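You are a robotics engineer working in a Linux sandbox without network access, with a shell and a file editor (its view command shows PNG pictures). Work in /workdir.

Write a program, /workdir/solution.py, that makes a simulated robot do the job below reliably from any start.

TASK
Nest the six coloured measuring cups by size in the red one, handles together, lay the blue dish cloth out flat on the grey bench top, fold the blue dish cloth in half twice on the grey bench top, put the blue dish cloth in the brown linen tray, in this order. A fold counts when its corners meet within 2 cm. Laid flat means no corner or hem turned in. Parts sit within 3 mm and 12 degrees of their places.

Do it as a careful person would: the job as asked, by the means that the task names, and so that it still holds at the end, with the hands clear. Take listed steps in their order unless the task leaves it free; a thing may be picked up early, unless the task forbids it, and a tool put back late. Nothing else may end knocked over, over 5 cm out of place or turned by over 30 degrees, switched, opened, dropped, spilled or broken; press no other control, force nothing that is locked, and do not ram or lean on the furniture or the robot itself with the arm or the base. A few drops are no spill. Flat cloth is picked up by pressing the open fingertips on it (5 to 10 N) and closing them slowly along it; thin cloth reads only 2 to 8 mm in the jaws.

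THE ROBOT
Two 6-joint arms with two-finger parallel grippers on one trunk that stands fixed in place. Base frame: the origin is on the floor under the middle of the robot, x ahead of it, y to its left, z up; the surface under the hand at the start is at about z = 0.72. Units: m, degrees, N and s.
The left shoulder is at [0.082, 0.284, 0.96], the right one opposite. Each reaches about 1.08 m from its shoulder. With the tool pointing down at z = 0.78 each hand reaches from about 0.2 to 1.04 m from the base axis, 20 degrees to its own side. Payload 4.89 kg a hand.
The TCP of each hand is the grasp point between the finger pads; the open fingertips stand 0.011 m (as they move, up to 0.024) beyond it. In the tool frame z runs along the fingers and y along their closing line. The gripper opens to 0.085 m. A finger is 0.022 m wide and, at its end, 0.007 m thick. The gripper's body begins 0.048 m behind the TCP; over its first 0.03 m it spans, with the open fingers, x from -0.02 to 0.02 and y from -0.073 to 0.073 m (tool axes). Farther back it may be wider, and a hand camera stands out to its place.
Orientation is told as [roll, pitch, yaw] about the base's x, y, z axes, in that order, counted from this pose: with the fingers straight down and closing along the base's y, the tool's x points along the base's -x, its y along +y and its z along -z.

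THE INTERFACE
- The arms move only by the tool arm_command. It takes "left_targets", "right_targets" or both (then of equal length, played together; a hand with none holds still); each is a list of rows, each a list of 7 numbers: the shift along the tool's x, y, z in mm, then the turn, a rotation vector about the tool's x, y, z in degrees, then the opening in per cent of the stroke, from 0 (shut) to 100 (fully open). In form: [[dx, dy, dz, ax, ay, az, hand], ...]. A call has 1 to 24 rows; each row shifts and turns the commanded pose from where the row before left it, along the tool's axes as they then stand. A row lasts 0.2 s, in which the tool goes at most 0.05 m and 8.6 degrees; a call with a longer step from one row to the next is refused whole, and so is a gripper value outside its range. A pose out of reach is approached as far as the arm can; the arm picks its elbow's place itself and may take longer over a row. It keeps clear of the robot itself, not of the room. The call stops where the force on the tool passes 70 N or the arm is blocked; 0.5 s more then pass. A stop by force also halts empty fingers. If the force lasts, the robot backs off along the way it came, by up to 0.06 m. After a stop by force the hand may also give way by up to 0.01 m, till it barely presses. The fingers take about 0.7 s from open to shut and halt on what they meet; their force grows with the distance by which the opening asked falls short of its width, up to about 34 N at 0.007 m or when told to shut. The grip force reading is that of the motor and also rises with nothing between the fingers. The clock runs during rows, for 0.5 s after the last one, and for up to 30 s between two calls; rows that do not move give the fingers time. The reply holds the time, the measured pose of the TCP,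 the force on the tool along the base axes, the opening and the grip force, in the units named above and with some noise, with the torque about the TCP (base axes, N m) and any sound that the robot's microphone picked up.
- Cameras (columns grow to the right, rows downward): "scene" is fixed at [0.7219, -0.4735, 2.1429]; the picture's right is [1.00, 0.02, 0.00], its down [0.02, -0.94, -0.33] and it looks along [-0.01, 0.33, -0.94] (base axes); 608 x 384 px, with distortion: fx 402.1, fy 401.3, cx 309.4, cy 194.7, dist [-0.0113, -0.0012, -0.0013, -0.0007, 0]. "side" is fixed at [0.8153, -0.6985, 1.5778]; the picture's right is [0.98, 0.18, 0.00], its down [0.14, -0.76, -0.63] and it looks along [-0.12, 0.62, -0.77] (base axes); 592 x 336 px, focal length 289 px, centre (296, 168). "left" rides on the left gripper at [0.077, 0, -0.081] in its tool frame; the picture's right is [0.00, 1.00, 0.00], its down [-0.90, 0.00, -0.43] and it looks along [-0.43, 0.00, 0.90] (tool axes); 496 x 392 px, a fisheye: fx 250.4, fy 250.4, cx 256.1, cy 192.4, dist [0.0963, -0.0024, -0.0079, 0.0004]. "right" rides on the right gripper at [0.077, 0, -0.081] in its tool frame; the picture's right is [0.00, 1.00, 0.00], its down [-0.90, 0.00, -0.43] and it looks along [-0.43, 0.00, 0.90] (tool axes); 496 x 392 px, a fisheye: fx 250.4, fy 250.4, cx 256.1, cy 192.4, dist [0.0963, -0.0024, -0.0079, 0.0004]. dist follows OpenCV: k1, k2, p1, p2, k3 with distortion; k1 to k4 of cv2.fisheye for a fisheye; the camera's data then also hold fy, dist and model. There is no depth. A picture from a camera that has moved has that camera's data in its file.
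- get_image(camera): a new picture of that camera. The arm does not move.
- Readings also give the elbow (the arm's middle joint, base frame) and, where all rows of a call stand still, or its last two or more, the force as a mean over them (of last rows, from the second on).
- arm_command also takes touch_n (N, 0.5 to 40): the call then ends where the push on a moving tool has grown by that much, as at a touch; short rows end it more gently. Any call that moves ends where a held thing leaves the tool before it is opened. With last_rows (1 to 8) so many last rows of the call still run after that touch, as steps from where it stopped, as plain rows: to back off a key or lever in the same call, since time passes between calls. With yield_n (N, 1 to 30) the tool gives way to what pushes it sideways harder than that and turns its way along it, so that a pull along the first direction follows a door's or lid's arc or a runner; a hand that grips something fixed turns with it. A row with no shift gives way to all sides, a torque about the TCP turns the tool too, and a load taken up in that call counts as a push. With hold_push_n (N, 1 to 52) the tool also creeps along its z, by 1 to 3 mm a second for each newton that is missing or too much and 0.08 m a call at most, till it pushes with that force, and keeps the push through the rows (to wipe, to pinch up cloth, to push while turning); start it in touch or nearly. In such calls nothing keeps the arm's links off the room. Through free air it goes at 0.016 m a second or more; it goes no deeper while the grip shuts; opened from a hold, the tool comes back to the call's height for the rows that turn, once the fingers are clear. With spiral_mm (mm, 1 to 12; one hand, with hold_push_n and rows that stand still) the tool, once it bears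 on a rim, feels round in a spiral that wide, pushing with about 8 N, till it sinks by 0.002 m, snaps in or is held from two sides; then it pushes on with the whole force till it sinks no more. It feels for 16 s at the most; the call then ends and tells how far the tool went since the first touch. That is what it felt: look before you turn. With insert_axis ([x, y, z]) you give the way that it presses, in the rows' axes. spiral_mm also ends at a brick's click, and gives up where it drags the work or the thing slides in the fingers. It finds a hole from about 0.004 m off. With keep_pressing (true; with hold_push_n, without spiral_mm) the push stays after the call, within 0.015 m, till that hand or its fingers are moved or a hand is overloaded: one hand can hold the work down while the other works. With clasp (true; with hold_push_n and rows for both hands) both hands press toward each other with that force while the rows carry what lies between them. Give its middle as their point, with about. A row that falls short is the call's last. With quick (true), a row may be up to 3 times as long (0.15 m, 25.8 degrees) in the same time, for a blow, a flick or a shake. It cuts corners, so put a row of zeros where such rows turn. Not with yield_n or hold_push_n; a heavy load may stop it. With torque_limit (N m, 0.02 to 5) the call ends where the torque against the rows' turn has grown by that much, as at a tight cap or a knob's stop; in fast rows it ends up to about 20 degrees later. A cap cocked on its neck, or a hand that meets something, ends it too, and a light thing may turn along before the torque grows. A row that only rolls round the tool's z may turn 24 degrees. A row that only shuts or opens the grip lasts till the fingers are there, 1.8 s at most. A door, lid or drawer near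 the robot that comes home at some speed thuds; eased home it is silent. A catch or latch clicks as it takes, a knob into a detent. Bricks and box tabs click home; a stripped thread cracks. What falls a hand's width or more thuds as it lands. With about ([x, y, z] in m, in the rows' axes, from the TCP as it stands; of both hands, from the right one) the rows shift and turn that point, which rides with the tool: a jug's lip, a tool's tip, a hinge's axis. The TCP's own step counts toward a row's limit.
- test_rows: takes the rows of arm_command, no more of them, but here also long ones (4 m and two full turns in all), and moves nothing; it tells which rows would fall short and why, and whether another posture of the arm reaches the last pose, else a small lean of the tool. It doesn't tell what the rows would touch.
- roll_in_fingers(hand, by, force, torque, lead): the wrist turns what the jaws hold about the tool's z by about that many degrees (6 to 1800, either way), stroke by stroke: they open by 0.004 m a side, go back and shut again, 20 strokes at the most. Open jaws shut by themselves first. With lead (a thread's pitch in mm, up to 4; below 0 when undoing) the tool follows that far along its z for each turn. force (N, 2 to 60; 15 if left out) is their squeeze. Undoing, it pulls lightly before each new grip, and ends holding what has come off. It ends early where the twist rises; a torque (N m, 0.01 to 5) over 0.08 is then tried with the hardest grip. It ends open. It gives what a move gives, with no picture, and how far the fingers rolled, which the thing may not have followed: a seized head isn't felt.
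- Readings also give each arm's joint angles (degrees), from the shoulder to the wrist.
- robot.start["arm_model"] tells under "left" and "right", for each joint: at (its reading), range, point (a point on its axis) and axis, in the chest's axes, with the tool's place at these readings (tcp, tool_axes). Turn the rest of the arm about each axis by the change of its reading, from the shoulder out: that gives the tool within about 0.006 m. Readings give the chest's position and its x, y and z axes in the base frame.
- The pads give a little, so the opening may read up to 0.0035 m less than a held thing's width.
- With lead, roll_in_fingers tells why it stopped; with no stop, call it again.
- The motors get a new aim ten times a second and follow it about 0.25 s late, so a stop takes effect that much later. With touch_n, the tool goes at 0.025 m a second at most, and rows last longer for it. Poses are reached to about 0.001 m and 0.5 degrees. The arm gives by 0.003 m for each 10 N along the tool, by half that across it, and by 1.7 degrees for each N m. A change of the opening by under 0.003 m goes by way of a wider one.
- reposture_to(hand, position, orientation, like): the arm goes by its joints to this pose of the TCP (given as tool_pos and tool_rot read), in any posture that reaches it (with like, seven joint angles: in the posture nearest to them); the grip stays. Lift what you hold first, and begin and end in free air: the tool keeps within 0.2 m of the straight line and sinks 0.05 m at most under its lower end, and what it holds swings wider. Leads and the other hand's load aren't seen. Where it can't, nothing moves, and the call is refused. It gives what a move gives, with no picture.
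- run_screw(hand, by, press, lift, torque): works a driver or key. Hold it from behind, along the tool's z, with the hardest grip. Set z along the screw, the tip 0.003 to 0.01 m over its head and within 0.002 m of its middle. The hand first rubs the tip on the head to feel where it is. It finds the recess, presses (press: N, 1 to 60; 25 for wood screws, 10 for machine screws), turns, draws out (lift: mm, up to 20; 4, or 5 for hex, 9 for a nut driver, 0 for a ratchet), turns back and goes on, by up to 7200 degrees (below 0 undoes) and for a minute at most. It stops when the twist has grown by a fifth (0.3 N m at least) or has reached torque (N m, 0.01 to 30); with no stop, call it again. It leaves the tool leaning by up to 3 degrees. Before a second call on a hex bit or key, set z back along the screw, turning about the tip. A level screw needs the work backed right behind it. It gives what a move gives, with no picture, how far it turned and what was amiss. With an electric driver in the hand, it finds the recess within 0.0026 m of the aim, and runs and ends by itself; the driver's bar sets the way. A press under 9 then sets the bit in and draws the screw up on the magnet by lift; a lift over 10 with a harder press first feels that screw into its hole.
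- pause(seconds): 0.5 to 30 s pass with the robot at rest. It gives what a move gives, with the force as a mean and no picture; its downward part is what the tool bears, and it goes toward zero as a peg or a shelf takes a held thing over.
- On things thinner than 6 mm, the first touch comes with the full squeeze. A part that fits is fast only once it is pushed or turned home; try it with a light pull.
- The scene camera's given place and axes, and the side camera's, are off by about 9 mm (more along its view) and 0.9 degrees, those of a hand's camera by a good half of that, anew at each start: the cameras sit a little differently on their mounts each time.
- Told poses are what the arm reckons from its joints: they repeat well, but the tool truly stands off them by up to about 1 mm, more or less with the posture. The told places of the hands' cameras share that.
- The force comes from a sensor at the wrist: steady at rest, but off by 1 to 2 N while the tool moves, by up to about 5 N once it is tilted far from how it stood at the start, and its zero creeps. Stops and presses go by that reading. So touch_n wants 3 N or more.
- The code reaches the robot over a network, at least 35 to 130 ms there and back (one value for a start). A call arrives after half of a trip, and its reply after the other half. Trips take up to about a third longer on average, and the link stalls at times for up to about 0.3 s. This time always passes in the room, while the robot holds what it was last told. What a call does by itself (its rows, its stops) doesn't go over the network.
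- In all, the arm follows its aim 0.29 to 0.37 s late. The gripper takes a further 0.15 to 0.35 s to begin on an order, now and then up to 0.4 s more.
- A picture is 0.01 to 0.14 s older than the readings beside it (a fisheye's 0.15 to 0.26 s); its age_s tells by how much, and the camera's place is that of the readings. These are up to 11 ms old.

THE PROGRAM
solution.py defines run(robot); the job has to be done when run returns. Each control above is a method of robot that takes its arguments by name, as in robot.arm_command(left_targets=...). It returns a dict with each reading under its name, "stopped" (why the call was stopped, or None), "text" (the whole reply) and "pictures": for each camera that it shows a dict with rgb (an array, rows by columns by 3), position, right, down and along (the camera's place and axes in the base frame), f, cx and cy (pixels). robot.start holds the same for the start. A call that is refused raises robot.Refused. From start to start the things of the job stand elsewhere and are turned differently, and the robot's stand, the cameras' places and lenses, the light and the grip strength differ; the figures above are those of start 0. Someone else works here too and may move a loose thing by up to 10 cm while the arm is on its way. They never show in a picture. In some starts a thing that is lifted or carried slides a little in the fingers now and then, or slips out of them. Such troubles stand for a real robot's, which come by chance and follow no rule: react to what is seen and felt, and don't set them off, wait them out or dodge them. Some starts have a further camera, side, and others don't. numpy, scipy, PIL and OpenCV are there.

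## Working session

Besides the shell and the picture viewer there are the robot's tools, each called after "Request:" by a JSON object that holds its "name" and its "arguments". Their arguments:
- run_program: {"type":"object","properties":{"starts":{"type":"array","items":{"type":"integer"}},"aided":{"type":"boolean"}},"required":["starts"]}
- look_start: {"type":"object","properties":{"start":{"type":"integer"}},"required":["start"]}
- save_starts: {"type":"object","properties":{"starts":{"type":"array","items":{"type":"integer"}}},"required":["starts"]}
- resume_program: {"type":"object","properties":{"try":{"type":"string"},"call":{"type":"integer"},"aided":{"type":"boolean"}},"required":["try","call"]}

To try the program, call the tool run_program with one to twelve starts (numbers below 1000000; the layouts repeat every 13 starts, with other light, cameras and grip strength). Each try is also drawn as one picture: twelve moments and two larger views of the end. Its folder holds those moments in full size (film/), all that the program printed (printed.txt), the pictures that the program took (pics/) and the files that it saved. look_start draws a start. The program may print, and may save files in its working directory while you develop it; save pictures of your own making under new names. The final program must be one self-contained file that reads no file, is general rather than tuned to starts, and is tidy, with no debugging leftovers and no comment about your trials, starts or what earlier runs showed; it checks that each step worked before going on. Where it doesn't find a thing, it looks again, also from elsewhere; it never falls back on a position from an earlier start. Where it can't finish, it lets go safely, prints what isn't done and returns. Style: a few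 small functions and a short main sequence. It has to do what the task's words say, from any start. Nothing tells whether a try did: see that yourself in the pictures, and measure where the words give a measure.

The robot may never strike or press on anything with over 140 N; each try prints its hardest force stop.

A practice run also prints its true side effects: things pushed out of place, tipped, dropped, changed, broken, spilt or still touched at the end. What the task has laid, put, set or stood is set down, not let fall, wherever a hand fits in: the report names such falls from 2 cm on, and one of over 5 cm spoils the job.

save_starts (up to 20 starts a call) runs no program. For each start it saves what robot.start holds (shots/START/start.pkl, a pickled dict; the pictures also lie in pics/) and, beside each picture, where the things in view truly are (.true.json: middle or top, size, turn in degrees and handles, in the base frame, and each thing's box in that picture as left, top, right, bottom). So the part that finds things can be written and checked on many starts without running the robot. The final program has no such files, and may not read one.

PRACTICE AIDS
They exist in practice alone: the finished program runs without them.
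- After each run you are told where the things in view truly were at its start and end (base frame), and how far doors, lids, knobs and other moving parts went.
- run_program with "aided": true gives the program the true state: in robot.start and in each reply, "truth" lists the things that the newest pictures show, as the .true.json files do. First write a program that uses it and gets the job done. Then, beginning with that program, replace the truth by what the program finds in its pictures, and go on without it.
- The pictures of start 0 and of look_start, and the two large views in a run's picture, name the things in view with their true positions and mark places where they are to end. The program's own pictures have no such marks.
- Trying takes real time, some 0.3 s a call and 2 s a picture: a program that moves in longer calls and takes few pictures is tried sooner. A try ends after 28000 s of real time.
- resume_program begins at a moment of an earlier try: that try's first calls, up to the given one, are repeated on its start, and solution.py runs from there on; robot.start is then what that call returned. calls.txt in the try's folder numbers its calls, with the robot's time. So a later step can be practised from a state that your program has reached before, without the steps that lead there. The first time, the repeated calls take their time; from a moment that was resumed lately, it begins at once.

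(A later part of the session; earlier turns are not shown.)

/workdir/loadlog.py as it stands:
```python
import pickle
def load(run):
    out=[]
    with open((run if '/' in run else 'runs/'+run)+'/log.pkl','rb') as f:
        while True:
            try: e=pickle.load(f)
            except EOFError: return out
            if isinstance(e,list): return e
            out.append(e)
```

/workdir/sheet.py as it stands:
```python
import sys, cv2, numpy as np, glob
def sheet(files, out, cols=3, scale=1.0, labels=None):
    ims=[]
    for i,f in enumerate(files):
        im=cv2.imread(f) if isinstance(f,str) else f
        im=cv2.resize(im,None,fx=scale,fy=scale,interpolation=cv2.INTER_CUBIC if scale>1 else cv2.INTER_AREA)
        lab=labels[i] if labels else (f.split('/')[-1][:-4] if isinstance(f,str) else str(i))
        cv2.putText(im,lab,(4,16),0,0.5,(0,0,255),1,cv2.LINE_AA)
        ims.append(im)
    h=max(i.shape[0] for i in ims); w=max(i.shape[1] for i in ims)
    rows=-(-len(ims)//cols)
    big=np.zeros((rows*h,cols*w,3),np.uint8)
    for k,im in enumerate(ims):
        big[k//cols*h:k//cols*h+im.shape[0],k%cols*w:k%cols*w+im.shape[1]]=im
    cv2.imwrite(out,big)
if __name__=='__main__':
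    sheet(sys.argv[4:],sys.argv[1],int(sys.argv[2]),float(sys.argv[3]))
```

```bash
cd /workdir; ls runs | tail -3; grep -v '^SEE' runs/051_start208/out.txt; cat src/base.py src/reach.py src/eyes.py
```

```text
049_start208
050_start208
051_start208
BOX box [0.76, -0.025] yaw -1.8 depth 0.167 width 0.147 filled 0.96 [[0.841, -0.112, 0.724], [0.832, -0.112, 0.731], [0.841, -0.114, 0.721], [0.839, -0.115, 0.722]]
PH #2 fold2     1   -2   2 |    3   -1   1 |   -6    1  11 |    3    1   4 | 14 [85.1, 84.9] 0.739 580.2
TAB #3 shut  [6.0]
PH #4 taken     2   -2   2 |    3   -1   1 |   -7    2  11 |    3    1   4 | 14 [85.1, 6.0] 0.75 604.5
PH #5 up        1   -2   2 |    2    0   1 |   -7    2  11 |    3    1   3 | 14 [85.1, 6.0] 0.799 606.5
PH #6 up        0   -3   2 |    1   -1   1 |   -3    2   9 |    3    1   2 | 9 [85.1, 4.8] 0.862 608.9
PH #7 up      -21   -3  63 |  -32    1  52 |   39    4  71 |   16   -3  57 | 74 [85.1, 4.8] 0.932 611.1
PH #8 over    -21   -3  63 |  -39    4  51 |   43    3  74 |   17   -5  58 | 85 [85.1, 4.8] 0.932 616.3
PH #9 x-30    -23   -2  24 |  -26   -5  15 |   36    7  32 |   13    0  18 | 64 [85.1, 4.8] 0.893 618.2
PH #10 x40      -2   -3  23 |    0   -1  19 |   -2    2  34 |    4    2  22 | 16 [85.1, 4.8] 0.882 620.7
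PH #11 x85      -1   -3   7 |    2   -1   6 |   -5    3  13 |    4    1   8 | 10 [85.1, 4.4] 0.86 622.8
PH #12 x120      0   -3   7 |    3   -1   6 |   -8    3  20 |    5    1   9 | 18 [85.1, 4.4] 0.807 625.0
PH #13 x145      0   -3   7 |    2    0   6 |   -7    3  19 |    5    1   9 | 16 [85.1, 4.4] 0.762 627.2
BOX box [0.813, -0.378] yaw 14.5 depth 0.162 width 0.164 filled 0.86 [[0.902, -0.441, 0.729], [0.889, -0.441, 0.739], [0.9, -0.442, 0.726], [0.898, -0.446, 0.727]]
PH #14 tray      0   -4   7 |    3    0   6 |   -8    4  19 |    5    0   9 | 17 [85.1, 40.0] 0.755 636.6
import functools
import itertools
import re
from collections import namedtuple

import cv2
import numpy as np
from scipy import ndimage
from scipy.spatial.transform import Rotation as Rot

HANDS = ("left", "right")
OUTWARD = {"left": 1.0, "right": -1.0}
DOWN = np.diag([-1.0, 1.0, -1.0])      # tool axes with the fingers straight down
UP = np.array([0.0, 0.0, 1.0])
STROKE = 0.085
STILL = [(None, None, None)]          # a waypoint that keeps position, axes and gap


class Stuck(Exception):
    """A step can't be finished."""


class Spoilt(Stuck):
    """A step with the cloth went wrong, so that it has to be laid out anew."""


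def unit(v):
    v = np.asarray(v, float)
    return v / max(np.linalg.norm(v), 1e-12)


def wrap(deg):
    return (deg + 180.0) % 360.0 - 180.0


def turn(axis, deg):
    return Rot.from_rotvec(unit(axis) * np.radians(deg)).as_matrix()


def down(yaw=0.0, pitch=0.0, roll=0.0):
    """Tool axes for an orientation told as the robot tells it."""
    return Rot.from_euler("xyz", [roll, pitch, yaw], degrees=True).as_matrix() @ DOWN


def tip_reach(gap):
    """How far the fingertips stand beyond the TCP at this opening."""
    sine = 0.651 - (STROKE - gap) / 0.1143
    return 0.011 + 0.05715 * (np.sqrt(1 - sine ** 2) - 0.759)


def solve(misfit, x, soft, prior=None, rounds=4):
    """Robust least squares from x on; a prior is (expected values, weights). Also gives the misfit left."""
    expected, weights = prior or (x, np.full(len(x), 1e-3))
    for _ in range(rounds):
        left = misfit(x)
        slopes = np.stack([(misfit(x + d) - left) / 1e-5 for d in np.eye(len(x)) * 1e-5], axis=1)
        trust = 1 / (1 + (left / soft) ** 2)
        normal = slopes.T @ (slopes * trust[:, None]) + np.diag(weights ** 2)
        x = x - np.linalg.solve(normal, slopes.T @ (trust * left) + weights ** 2 * (x - expected))
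    return x, misfit(x)


def heading(deg):
    return np.array([np.cos(np.radians(deg)), np.sin(np.radians(deg)), 0.0])


def bearing(v):
    return np.degrees(np.arctan2(v[1], v[0]))


def level(v):
    return np.array([v[0], v[1], 0.0])


def swing_twist(start, end):
    """The turn between two tool orientations: a tilt of the tool's z (rotation vector), then a roll (degrees)."""
    relative = start.T @ end
    axis = np.cross(UP, relative[:, 2])
    swing = unit(axis) * np.arctan2(np.linalg.norm(axis), relative[2, 2])
    return swing, bearing((Rot.from_rotvec(-swing).as_matrix() @ relative)[:, 0])


class Arms:
    """Moves of both hands to poses in the base frame."""

    def __init__(self, robot):
        self.robot = robot
        self.now = robot.start
        self.gap = {h: min(self.now[h + "_finger_gap"], STROKE) for h in HANDS}

    def pos(self, hand):
        return np.array(self.now[hand + "_tool_pos"], float)

    def rot(self, hand):
        roll, pitch, yaw = self.now[hand + "_tool_rot"]
        return down(yaw, pitch, roll)

    def force(self, hand):
        return np.array(self.now.get(hand + "_mean force", self.now[hand + "_force"]), float)

    def width(self, hand):
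        return self.now[hand + "_finger_gap"]

    def rows(self, paths, step, spin):
        """Rows that take each hand through its (position, axes, gap) waypoints, in step, and the waypoint of each row."""
        state = {h: (self.pos(h), self.rot(h), self.gap[h]) for h in paths}
        rows, marks = {h: [] for h in paths}, []
        for k in range(max(len(path) for path in paths.values())):
            legs, count = {}, 1
            for h, path in paths.items():
                p0, r0, _ = state[h]
                state[h] = [old if new is None else new for old, new in zip(state[h], (path[k:] + STILL)[0])]
                p1, r1, gap = state[h]
                swing, twist = swing_twist(r0, r1)
                twist += 360 * round((wrist_roll(h, p0, r0) - wrist_roll(h, p1, r1) - twist) / 360)
                legs[h] = (np.subtract(p1, p0), r0, swing, twist, gap)
                count = max(count, int(np.ceil(max(np.linalg.norm(legs[h][0]) / step,
                                                   np.hypot(np.degrees(np.linalg.norm(swing)), twist) / spin))))
            for h, (shift, r0, swing, twist, gap) in legs.items():
                axes = [r0 @ Rot.from_rotvec(swing * t).as_matrix() @ turn(UP, twist * t)
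                        for t in np.linspace(0, 1, count + 1)]
                for a, b in zip(axes, axes[1:]):
                    row = [*(a.T @ shift * 1000 / count), *Rot.from_matrix(a.T @ b).as_rotvec(degrees=True),
                           np.clip(gap / STROKE * 100, 0, 100)]
                    rows[h].append([round(float(v), 4) for v in row])
            marks += [k] * count
        return rows, marks

    def move(self, paths, step=0.045, spin=8.4, **options):
        """Plays the waypoints; returns why the robot stopped, or None. What leaves an opening hand is no reason to stop."""
        rows, marks = self.rows(paths, step, spin)
        for first in range(0, len(marks), 24):
            part = {h: r[first:first + 24] for h, r in rows.items()}
            self.now = self.robot.arm_command(**{h + "_targets": r for h, r in part.items()}, **options)
            self.gap.update({h: r[-1][6] / 100 * STROKE for h, r in part.items()})
            left = re.search(r"row (\d+) \((\w+) hand\): the held thing left", self.now["stopped"] or "")
            if left and self.gap.get(left[2], 0) > 0.001:
                done = marks[min(first + max(int(left[1]) - 1, 0), len(marks) - 1)]
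                return self.move({h: path[done:] or STILL for h, path in paths.items()}, step, spin, **options)
            if self.now["stopped"]:
                break
        return self.now["stopped"]

    def go(self, hand, pos=None, rot=None, gap=None, **options):
        return self.move({hand: [(pos, rot, gap)]}, **options)

    def picture(self, camera):
        self.shot = self.robot.get_image(camera=camera)
        return self.shot["pictures"][camera]


ARM_BASE = {"left": np.array([0.06, 0.42, 0.96]), "right": np.array([0.06, -0.42, 0.96])}
FULL_STRETCH = 0.805                   # shoulder to first wrist joint, elbow still a little bent
FULL_ROLL = 173.5                      # of the last joint, either way
HAND_BALLS = np.array([[0, 0.03, -0.01, 0.016], [0, -0.03, -0.01, 0.016], [0, 0.042, -0.055, 0.026],   # centre, radius
                       [0, -0.042, -0.055, 0.026], [0, 0, -0.11, 0.045], [0, 0, -0.175, 0.048],
                       [0, 0, -0.242, 0.07], [0.077, 0, -0.09, 0.032]])


def first_wrist(hand, pos, rot):
    """The first wrist joint seen from the shoulder, and the arm's heading, with the tool at this pose."""
    wrist = np.asarray(pos) - 0.242 * rot[:, 2] - ARM_BASE[hand]
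    swing = np.degrees(np.arcsin(min(0.134 / np.hypot(*wrist[:2]), 1.0)))
    ahead = heading(bearing(wrist) + OUTWARD[hand] * swing)
    return wrist - 0.1 * unit(np.cross(rot[:, 2], np.cross(UP, ahead))), ahead


def stretch(hand, pos, rot):
    joint, ahead = first_wrist(hand, pos, rot)
    return np.hypot(joint @ ahead, joint[2])


def wrist_roll(hand, pos, rot):
    """The angle of the arm's last joint with the tool at this pose."""
    link = np.cross(rot[:, 2], np.cross(UP, first_wrist(hand, pos, rot)[1])) @ rot
    return bearing(-link)


def within_roll(hand, pos, rot, side):
    """The nearest orientation that the last joint reaches when it is wound to that side (1 or -1)."""
    beyond = wrap(wrist_roll(hand, pos, rot) - side * (FULL_ROLL - 1))
    return rot @ turn(UP, beyond) if 0 < beyond * side < 90 else rot


def reaches(hand, pos, rot):
    return stretch(hand, pos, rot) < FULL_STRETCH and abs(wrist_roll(hand, pos, rot)) < FULL_ROLL


def leaned(hand, pos, rot, axis=None, most=60):
    """The orientation nearest to rot, leaned outward (about axis, if given) as far as the arm needs to reach pos."""
    outward = np.cross(unit(level(np.asarray(pos) - ARM_BASE[hand])), UP)
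    axis = outward if axis is None else axis * np.sign(axis @ outward)
    for angle in range(0, most + 1, 2):
        tilted = turn(axis, angle) @ rot
        if stretch(hand, pos, tilted) < FULL_STRETCH:
            break
    return tilted


def arm_balls(hand, pos, rot):
    """Balls (centre and radius) that cover the hand, the wrist and the forearm."""
    joint, ahead = first_wrist(hand, pos, rot)
    inline = (joint @ ahead) * ahead + joint[2] * UP
    span = np.linalg.norm(inline)
    along = (0.425 ** 2 - 0.392 ** 2 + span ** 2) / (2 * span)
    rise = unit(np.cross(inline, np.cross(UP, ahead))) * np.sqrt(max(0.425 ** 2 - along ** 2, 0))
    links = np.vstack([joint, np.linspace(inline, inline * along / span + rise, 6)]) + ARM_BASE[hand]
    return np.r_[np.c_[pos + HAND_BALLS[:, :3] @ rot.T, HAND_BALLS[:, 3]], np.c_[links, np.full(7, 0.065)]]


def room_between(poses):
    """The least distance between the two arms at these tool poses."""
    a, b = (arm_balls(h, *poses[h][:2]) for h in HANDS)
    return np.min(np.linalg.norm(a[:, None, :3] - b[:, :3], axis=2) - a[:, 3:] - b[:, 3])


PARK = {"left": np.array([0.52, 0.40, 1.0]), "right": np.array([0.52, -0.40, 1.0])}
SIGHT = np.array([-0.14, 0.0, 0.99])   # the middle of what a hand camera sees past its fingers, in tool axes


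def other(hand):
    return HANDS[hand == "left"]


class Rig(Arms):
    """The arms with their hand cameras."""

    def __init__(self, robot):
        super().__init__(robot)
        self.mount = {h: find_mount(robot.start["pictures"][h]) for h in HANDS}

    def view(self, hand):
        """A new picture of a hand's camera, placed by the best mount found so far."""
        picture = self.picture(hand)
        if self.mount[hand][1] > 0.22 and self.width(hand) > STROKE - 0.0003:
            self.mount[hand] = min(self.mount[hand], find_mount(picture), key=lambda found: found[1])
        view = View(picture)
        view.pos, view.axes = mounted(self.pos(hand), self.rot(hand), self.mount[hand][0])
        return view

    def look(self, hand, target, distance, yaw=0.0, park=True):
        """Looks at a point from as straight above as the arm reaches; the other hand gets out of the way."""
        axis = np.cross(unit(level(target - ARM_BASE[hand])), UP)
        roll = wrist_roll(hand, target, down(yaw))
        yaw -= np.sign(roll) * max(abs(roll) - FULL_ROLL + 20, 0)
        for lean in range(0, 50, 2):
            rot = turn(axis, lean) @ down(yaw) @ turn([0, 1, 0], 8)
            pos = target - rot @ (distance * SIGHT + CAMERA_AT)
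            if reaches(hand, pos, rot):
                break
        paths = {hand: [(pos, rot, None)] + STILL * 2}
        if park:
            paths[other(hand)] = [(PARK[other(hand)], down(), None)]
        self.move(paths)
        return self.view(hand)
```

View /workdir/runs/051_start208/film.png

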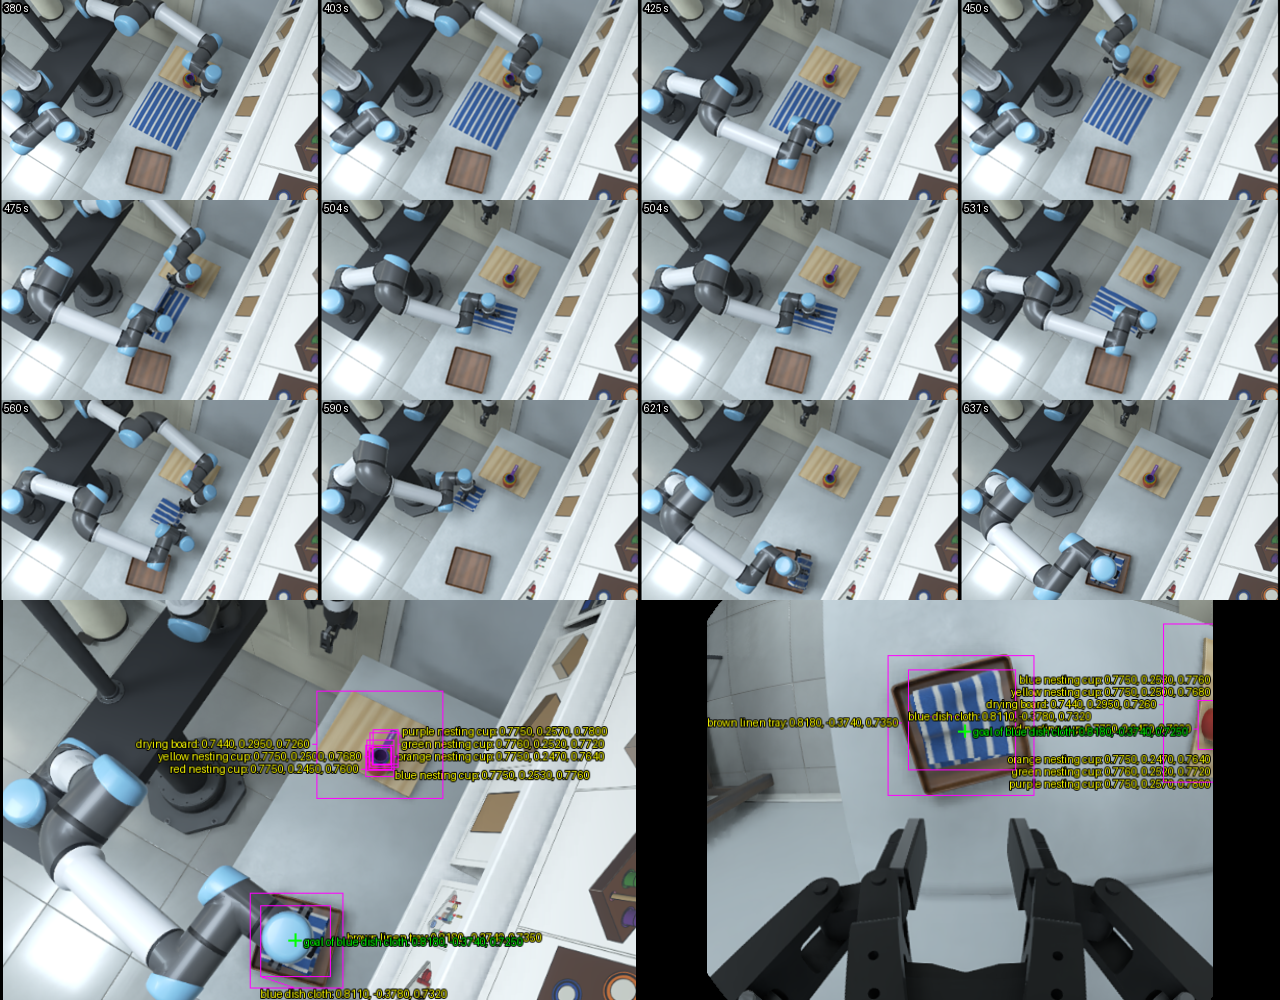

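```bash
cd /workdir; cat src/dbg.py; cat row.py crop.py; ls runs/051_start208 runs/051_start208/pics
```

```text
import pickle, time
LOG = []
def say(*a):
    with open('out.txt', 'a') as f:
        print(*[np.round(x, 4).tolist() if isinstance(x, (np.ndarray, float)) else x for x in a], file=f)
def cloth(arms):
    for th in getattr(arms, 'shot', arms.now).get('truth', []):
        if th['name'] == 'blue dish cloth':
            return th
def thing(arms, name):
    for th in getattr(arms, 'shot', {}).get('truth', []) + arms.robot.start.get('truth', []):
        if th['name'] == name:
            return th
def keep(entry):
    LOG.append(entry)
    with open('log.pkl', 'ab') as f:
        pickle.dump(entry, f)
def snap(arms, cam, tag):
    if cam not in HANDS and cam not in arms.robot.start['pictures']: return
    arms.picture(cam)
    keep((tag, cam, {**arms.now, **arms.shot}))
    c = cloth(arms)
    say('pic', len(LOG) - 1, tag, cam, arms.now['time_s'], c and (c['own_corners'], c['lies_open'], c['top_z']))
    return c
_move = Arms.move
def _checked(self, paths, *a, **k):
    s = _move(self, paths, *a, **k)
    for h, path in paths.items():
        goal = [p for p, _, _ in path if p is not None]
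        if 'touch_n' not in k and (s or (goal and 'hold_push_n' not in k and np.linalg.norm(goal[-1] - self.pos(h)) > 0.012)):
            say('!!SHORT', h, self.now['time_s'], np.array(goal[-1] if goal else [0]), self.pos(h), s, self.width(h), self.force(h))
    return s
Arms.move = _checked
NPIC = [0]
def sides(c):
    oc = np.array(c['own_corners'])
    return (np.linalg.norm(oc - np.roll(oc, 1, 0), axis=1) * 1000).round().astype(int).tolist()
def gaps(c):
    c = np.array(c['own_corners']); return sorted(int(round(1000 * np.linalg.norm(c[i] - c[j]))) for i, j in itertools.combinations(range(4), 2))
def shown(top, corners, plan, tag, points=()):
    rig = RIG[0]; im = RIG[1].sample(top.points)[:, :, ::-1].astype(np.float32)
    im = np.clip(im * min(2.2, 225 / np.percentile(im, 98)), 0, 255).astype(np.uint8)
    px = lambda q: tuple(int(round(a)) for a in ((q - top.origin)[1::-1] / CELL))
    for k in corners:
        cv2.putText(im, '%d' % (k.fit * 100), px(k.pos), 0, 0.38, (0, 0, 0), 1)
    c = cloth(rig)
    for k in (c['own_corners'] if c else []): cv2.circle(im, px(np.array(k)), 2, (0, 0, 255), -1)
    for h, g in (plan.grips if plan else {}).items():
        s = start_of(g); cv2.line(im, px(s - g.inward * g.gap / 2), px(s + g.inward * g.gap / 2), (0, 255, 255) if h == 'left' else (0, 128, 255), 2)
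    for p in points: cv2.circle(im, px(p), 2, (0, 255, 0), -1)
    cv2.imwrite('top_%02d_%s.png' % (NPIC[0], tag), im[20:-20, 20:-20])
    say('SEE', NPIC[0], '#%d' % (len(LOG) - 1), tag, 't', rig.now['time_s'], 'area %.3f' % (top.area / SIDE ** 2), [int(k.fit * 100) for k in corners],
        c and ('open', c['lies_open'], sides(c) if tag in ('p', 'open') else gaps(c), c['top_z']),
        plan and 'plan facing %d yaw %d span %.3f/%.3f away %d' % (plan.facing, plan.yaw, plan.span, plan.hold.length, plan.away))
    NPIC[0] += 1
RIG = []
_view = Rig.view
def _logged(self, hand):
    v = _view(self, hand)
    RIG[:] = [self, v]
    keep(('view', hand, {**self.now, **self.shot, 'mount': self.mount[hand]}))
    return v
Rig.view = _logged
def report(rig, colours, name, cup):
    t = [t for t in rig.shot.get('truth', []) if t['name'] == name + ' nesting cup']
    line = ['cup', len(LOG) - 1, name]
    if cup:
        line += ['fit %.2f tilt %.0f' % (cup.fit, tilt_of(cup)), cup.rim.round(3), '%.0f' % bearing(cup.axes[:, 0])]
        if t:
            t = t[0]; p = np.array(t['centre']) - (t['size'][0] - t['size'][1]) / 2 * heading(t['yaw']) + 0.028 * UP
            line += ['err', ((cup.rim - p) * 1000).round(1), '%.1f' % wrap(bearing(cup.axes[:, 0]) - t['yaw']), t['tilt']]
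    say(*line)
def told(rig, bench):
    b, tr, bo = (thing(rig, n) for n in ('grey bench top', 'linen tray', 'drying board'))
    say('BENCH', bench.edge, bench.lane, bench.tray.middle, bench.tray.yaw, bench.board,
        b and tr and bo and ('err', round(bench.edge - b['top'][0] + 0.345, 3), (bench.tray.middle - tr['top']).round(3).tolist(), round(bench.board[1] - bo['centre'][1] + 0.125, 3)))
def fresh(robot):
    """For resumed tries."""
    robot.start = {**robot.start, **robot.pause(seconds=0.5)}
    rig = Rig.__new__(Rig); Arms.__init__(rig, robot)
    rig.mount = {h: (np.zeros(6), 9) for h in HANDS}
    rig.move({h: [(PARK[h], down(), STROKE)] + STILL * 2 for h in HANDS})
    for h in HANDS: rig.view(h)
    robot.start['pictures'] = {}
    return rig
def fake_nest(rig, bench):
    bench.nest = [Cup('red', bench.board + [0.03, 0.047, 0.088], turn(UP, 90))]
def true_bench(rig):
    b = Bench.__new__(Bench); top, tr, bo = (thing(rig, n) for n in ('grey bench top', 'linen tray', 'drying board'))
    b.edge = top['top'][0] - 0.345; b.tray = Tray(np.array(tr['top']), wrap(4 * tr['yaw']) / 4)
    b.board = np.array([bo['centre'][0], bo['centre'][1] - 0.125, 0.72]); fake_nest(rig, b)
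    return b
REC = {}

def boxed(top, box, tag, points=()):
    shown(top, [], None, tag, points); c = cloth(RIG[0])
    say('BOX', tag, box.middle[:2].round(3), 'yaw %.1f depth %.3f width %.3f filled %.2f' % box[1:], c and c['own_corners'])

CH = []
def surveyed(rig, ring, tips, faults):
    if true_corners() is None: return
    oc, c = true_corners()
    say('CLOSE #%d' % (len(LOG) - 4), rig.now['time_s'], sides(c), c['top_z'], CH[:5], CH[5:],
        *['%s%d:%d' % ('-bw'[0 if k.kind is None else k.kind + 1], t.depth * 1414, 1000 * np.linalg.norm((oc - k.pos)[:, :2], axis=1).min()) for k, t in zip(ring, tips)], len(faults))
ORDER = [0, 1, 2, 3]
def true_corners():
    for e in LOG[::-1]:
        for t in e[2].get('truth', []):
            if t['name'] == 'blue dish cloth': return np.array(t['own_corners']), t
def set_order(ring):
    if not LOG or true_corners() is None: return
    oc, c = true_corners(); near, far = np.argsort(oc[:, 0]).reshape(2, 2)
    near = near[np.argsort(oc[near, 1])]; far = far[np.argsort(oc[far, 1])]
    ORDER[:] = [near[1], far[1], far[0], near[0]]
    say('FLAT', sides(c), c['top_z'], 'err', np.round([(k.pos - oc[np.linalg.norm(oc - k.pos, axis=1).argmin()])[:2] * 1000 for k in ring]).astype(int).tolist())
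def phase(rig, tag, yaw=0.0, cam=None):
    """Layers L1..L4 along the heading yaw (u), across it (v), and up."""
    if cam: rig.picture(cam); keep((tag, cam, {**rig.now, **rig.shot}))
    if true_corners() is None: return
    oc, c = true_corners(); oc = oc[ORDER]; w = [round(rig.width(h) * 1000, 1) for h in HANDS]
    if tag.endswith('1'):
        r = (np.array([oc[0] - oc[1], oc[3] - oc[2]]) @ turn(UP, yaw) * 1000).round().astype(int); worst = np.linalg.norm(r, axis=1).max()
    else:
        r = ((oc - level(oc.mean(0)) - 0.72 * UP) @ turn(UP, yaw) * 1000).round().astype(int); worst = gaps(c)[-1]
    say('PH #%d' % (len(LOG) - 1), '%-6s' % tag, ' '.join('%4d %4d %3d |' % tuple(v) for v in r), '%d' % worst, w, c['top_z'], rig.now['time_s'])

def seen(spots, tag):
    if true_corners() is None: return
    oc = true_corners()[0]; out = []
    for k in spots:
        if k is None: out.append('None'); continue
        d = (k.pos - oc)[:, :2]; near = d[np.linalg.norm(d, axis=1) < max(0.025, np.linalg.norm(d, axis=1).min() + 1e-6)]
        out.append('%s yaw %.1f fit %.2f err %s' % (k.pos[:2].round(3), wrap(4 * bearing(k.hems[0])) / 4, k.fit, (near * 1000).round().astype(int).tolist()))
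    say('CN #%d' % (len(LOG) - 1), tag, *out)

def tabs(rig, tag, hands=HANDS):
    """Corners near the hands: how far behind the lower fingertip, and how far off its pad."""
    rig.picture(hands[-1]); keep((tag, hands[-1], {**rig.now, **rig.shot}))
    if true_corners() is None: return
    oc = true_corners()[0][ORDER]; out = []
    for i, c in enumerate(oc):
        h = min(hands, key=lambda h: np.linalg.norm(rig.pos(h) - c)); r = rig.rot(h); n = r[:, 1] * np.sign(r[2, 1]); g = rig.width(h)
        d = c - (rig.pos(h) + tip_reach(min(g, STROKE)) * r[:, 2] - g / 2 * n)
        if np.linalg.norm(d) < 0.06: out.append('L%d s %3d off %3d side %3d z %3d |' % (i + 1, *np.round([-d @ r[:, 2] * 1000, d @ n * 1000, abs(d @ r[:, 0]) * 1000, c[2] * 1000 - 720])))
    say('TAB #%d' % (len(LOG) - 1), '%-5s' % tag, *out, [round(rig.width(h) * 1000, 1) for h in hands])
"""row.py SCALE run idx... : logged pictures side by side -> view/a.png"""
import sys,pickle,cv2,numpy as np
from sheet import sheet
from loadlog import load
L=load(sys.argv[2]); ims=[];labs=[]
for i in map(int,sys.argv[3:]):
    tag,cam,r=L[i]; im=r['pictures'][cam]['rgb'][:,:,::-1].astype(np.float32)
    if cam=='side': im=cv2.resize(im[20:270,90:406],(496,392),interpolation=cv2.INTER_CUBIC)
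    ims.append(np.clip(im*min(2,235/np.percentile(im,99)),0,255).astype(np.uint8)); labs.append(f'#{i} {tag} {cam}')
s=float(sys.argv[1]); sheet(ims,'view/a.png',min(len(ims),int(1950/(496*s))),s,labs)
"""crop.py SCALE x0,y0,x1,y1 run:idx ... -> view/a.png"""
import sys,cv2,numpy as np
from sheet import sheet
from loadlog import load
s=float(sys.argv[1]); x0,y0,x1,y1=map(int,sys.argv[2].split(',')); ims=[];labs=[];C={}
for a in sys.argv[3:]:
    run,idx=a.split(':'); L=C.setdefault(run,None) or load('runs/'+run); C[run]=L
    for i in map(int,idx.split(',')):
        tag,cam,r=L[i]; im=r['pictures'][cam]['rgb'][:,:,::-1].astype(np.float32)
        im=np.clip(im*min(2,235/np.percentile(im,99)),0,255).astype(np.uint8)[y0:y1,x0:x1]
        im=cv2.resize(im,None,fx=s,fy=s,interpolation=cv2.INTER_CUBIC); cv2.putText(im,f'{run[-3:]} #{i} {tag}',(2,12),0,0.45,(0,0,255),1); ims.append(np.pad(im,((0,2),(0,2),(0,0))))
n=max(1,1950//ims[0].shape[1]); n=min(n,len(ims))
while len(ims)%n: ims.append(ims[0]*0)
cv2.imwrite('view/a.png',np.vstack([np.hstack(ims[i:i+n]) for i in range(0,len(ims),n)]))
runs/051_start208:
calls.txt
film
film.png
log.pkl
out.txt
pics
printed.txt
solution.py
top_00_box.png
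top_01_box.png

runs/051_start208/pics:
326_right.json
326_right.png
329_left.json
329_left.png
330_right.json
330_right.png
332_right.json
332_right.png
342_right.json
342_right.png
343_right.json
343_right.png
345_right.json
345_right.png
347_right.json
347_right.png
349_right.json
349_right.png
351_right.json
351_right.png
353_right.json
353_right.png
355_right.json
355_right.png
358_right.json
358_right.png
360_right.json
360_right.png
362_right.json
362_right.png
365_right.json
365_right.png
```

```bash
cd /workdir; python row.py 0.95 runs/051_start208 2 4 5 6 7 9 10 11 12 13 14
```

```text
(no output)
```

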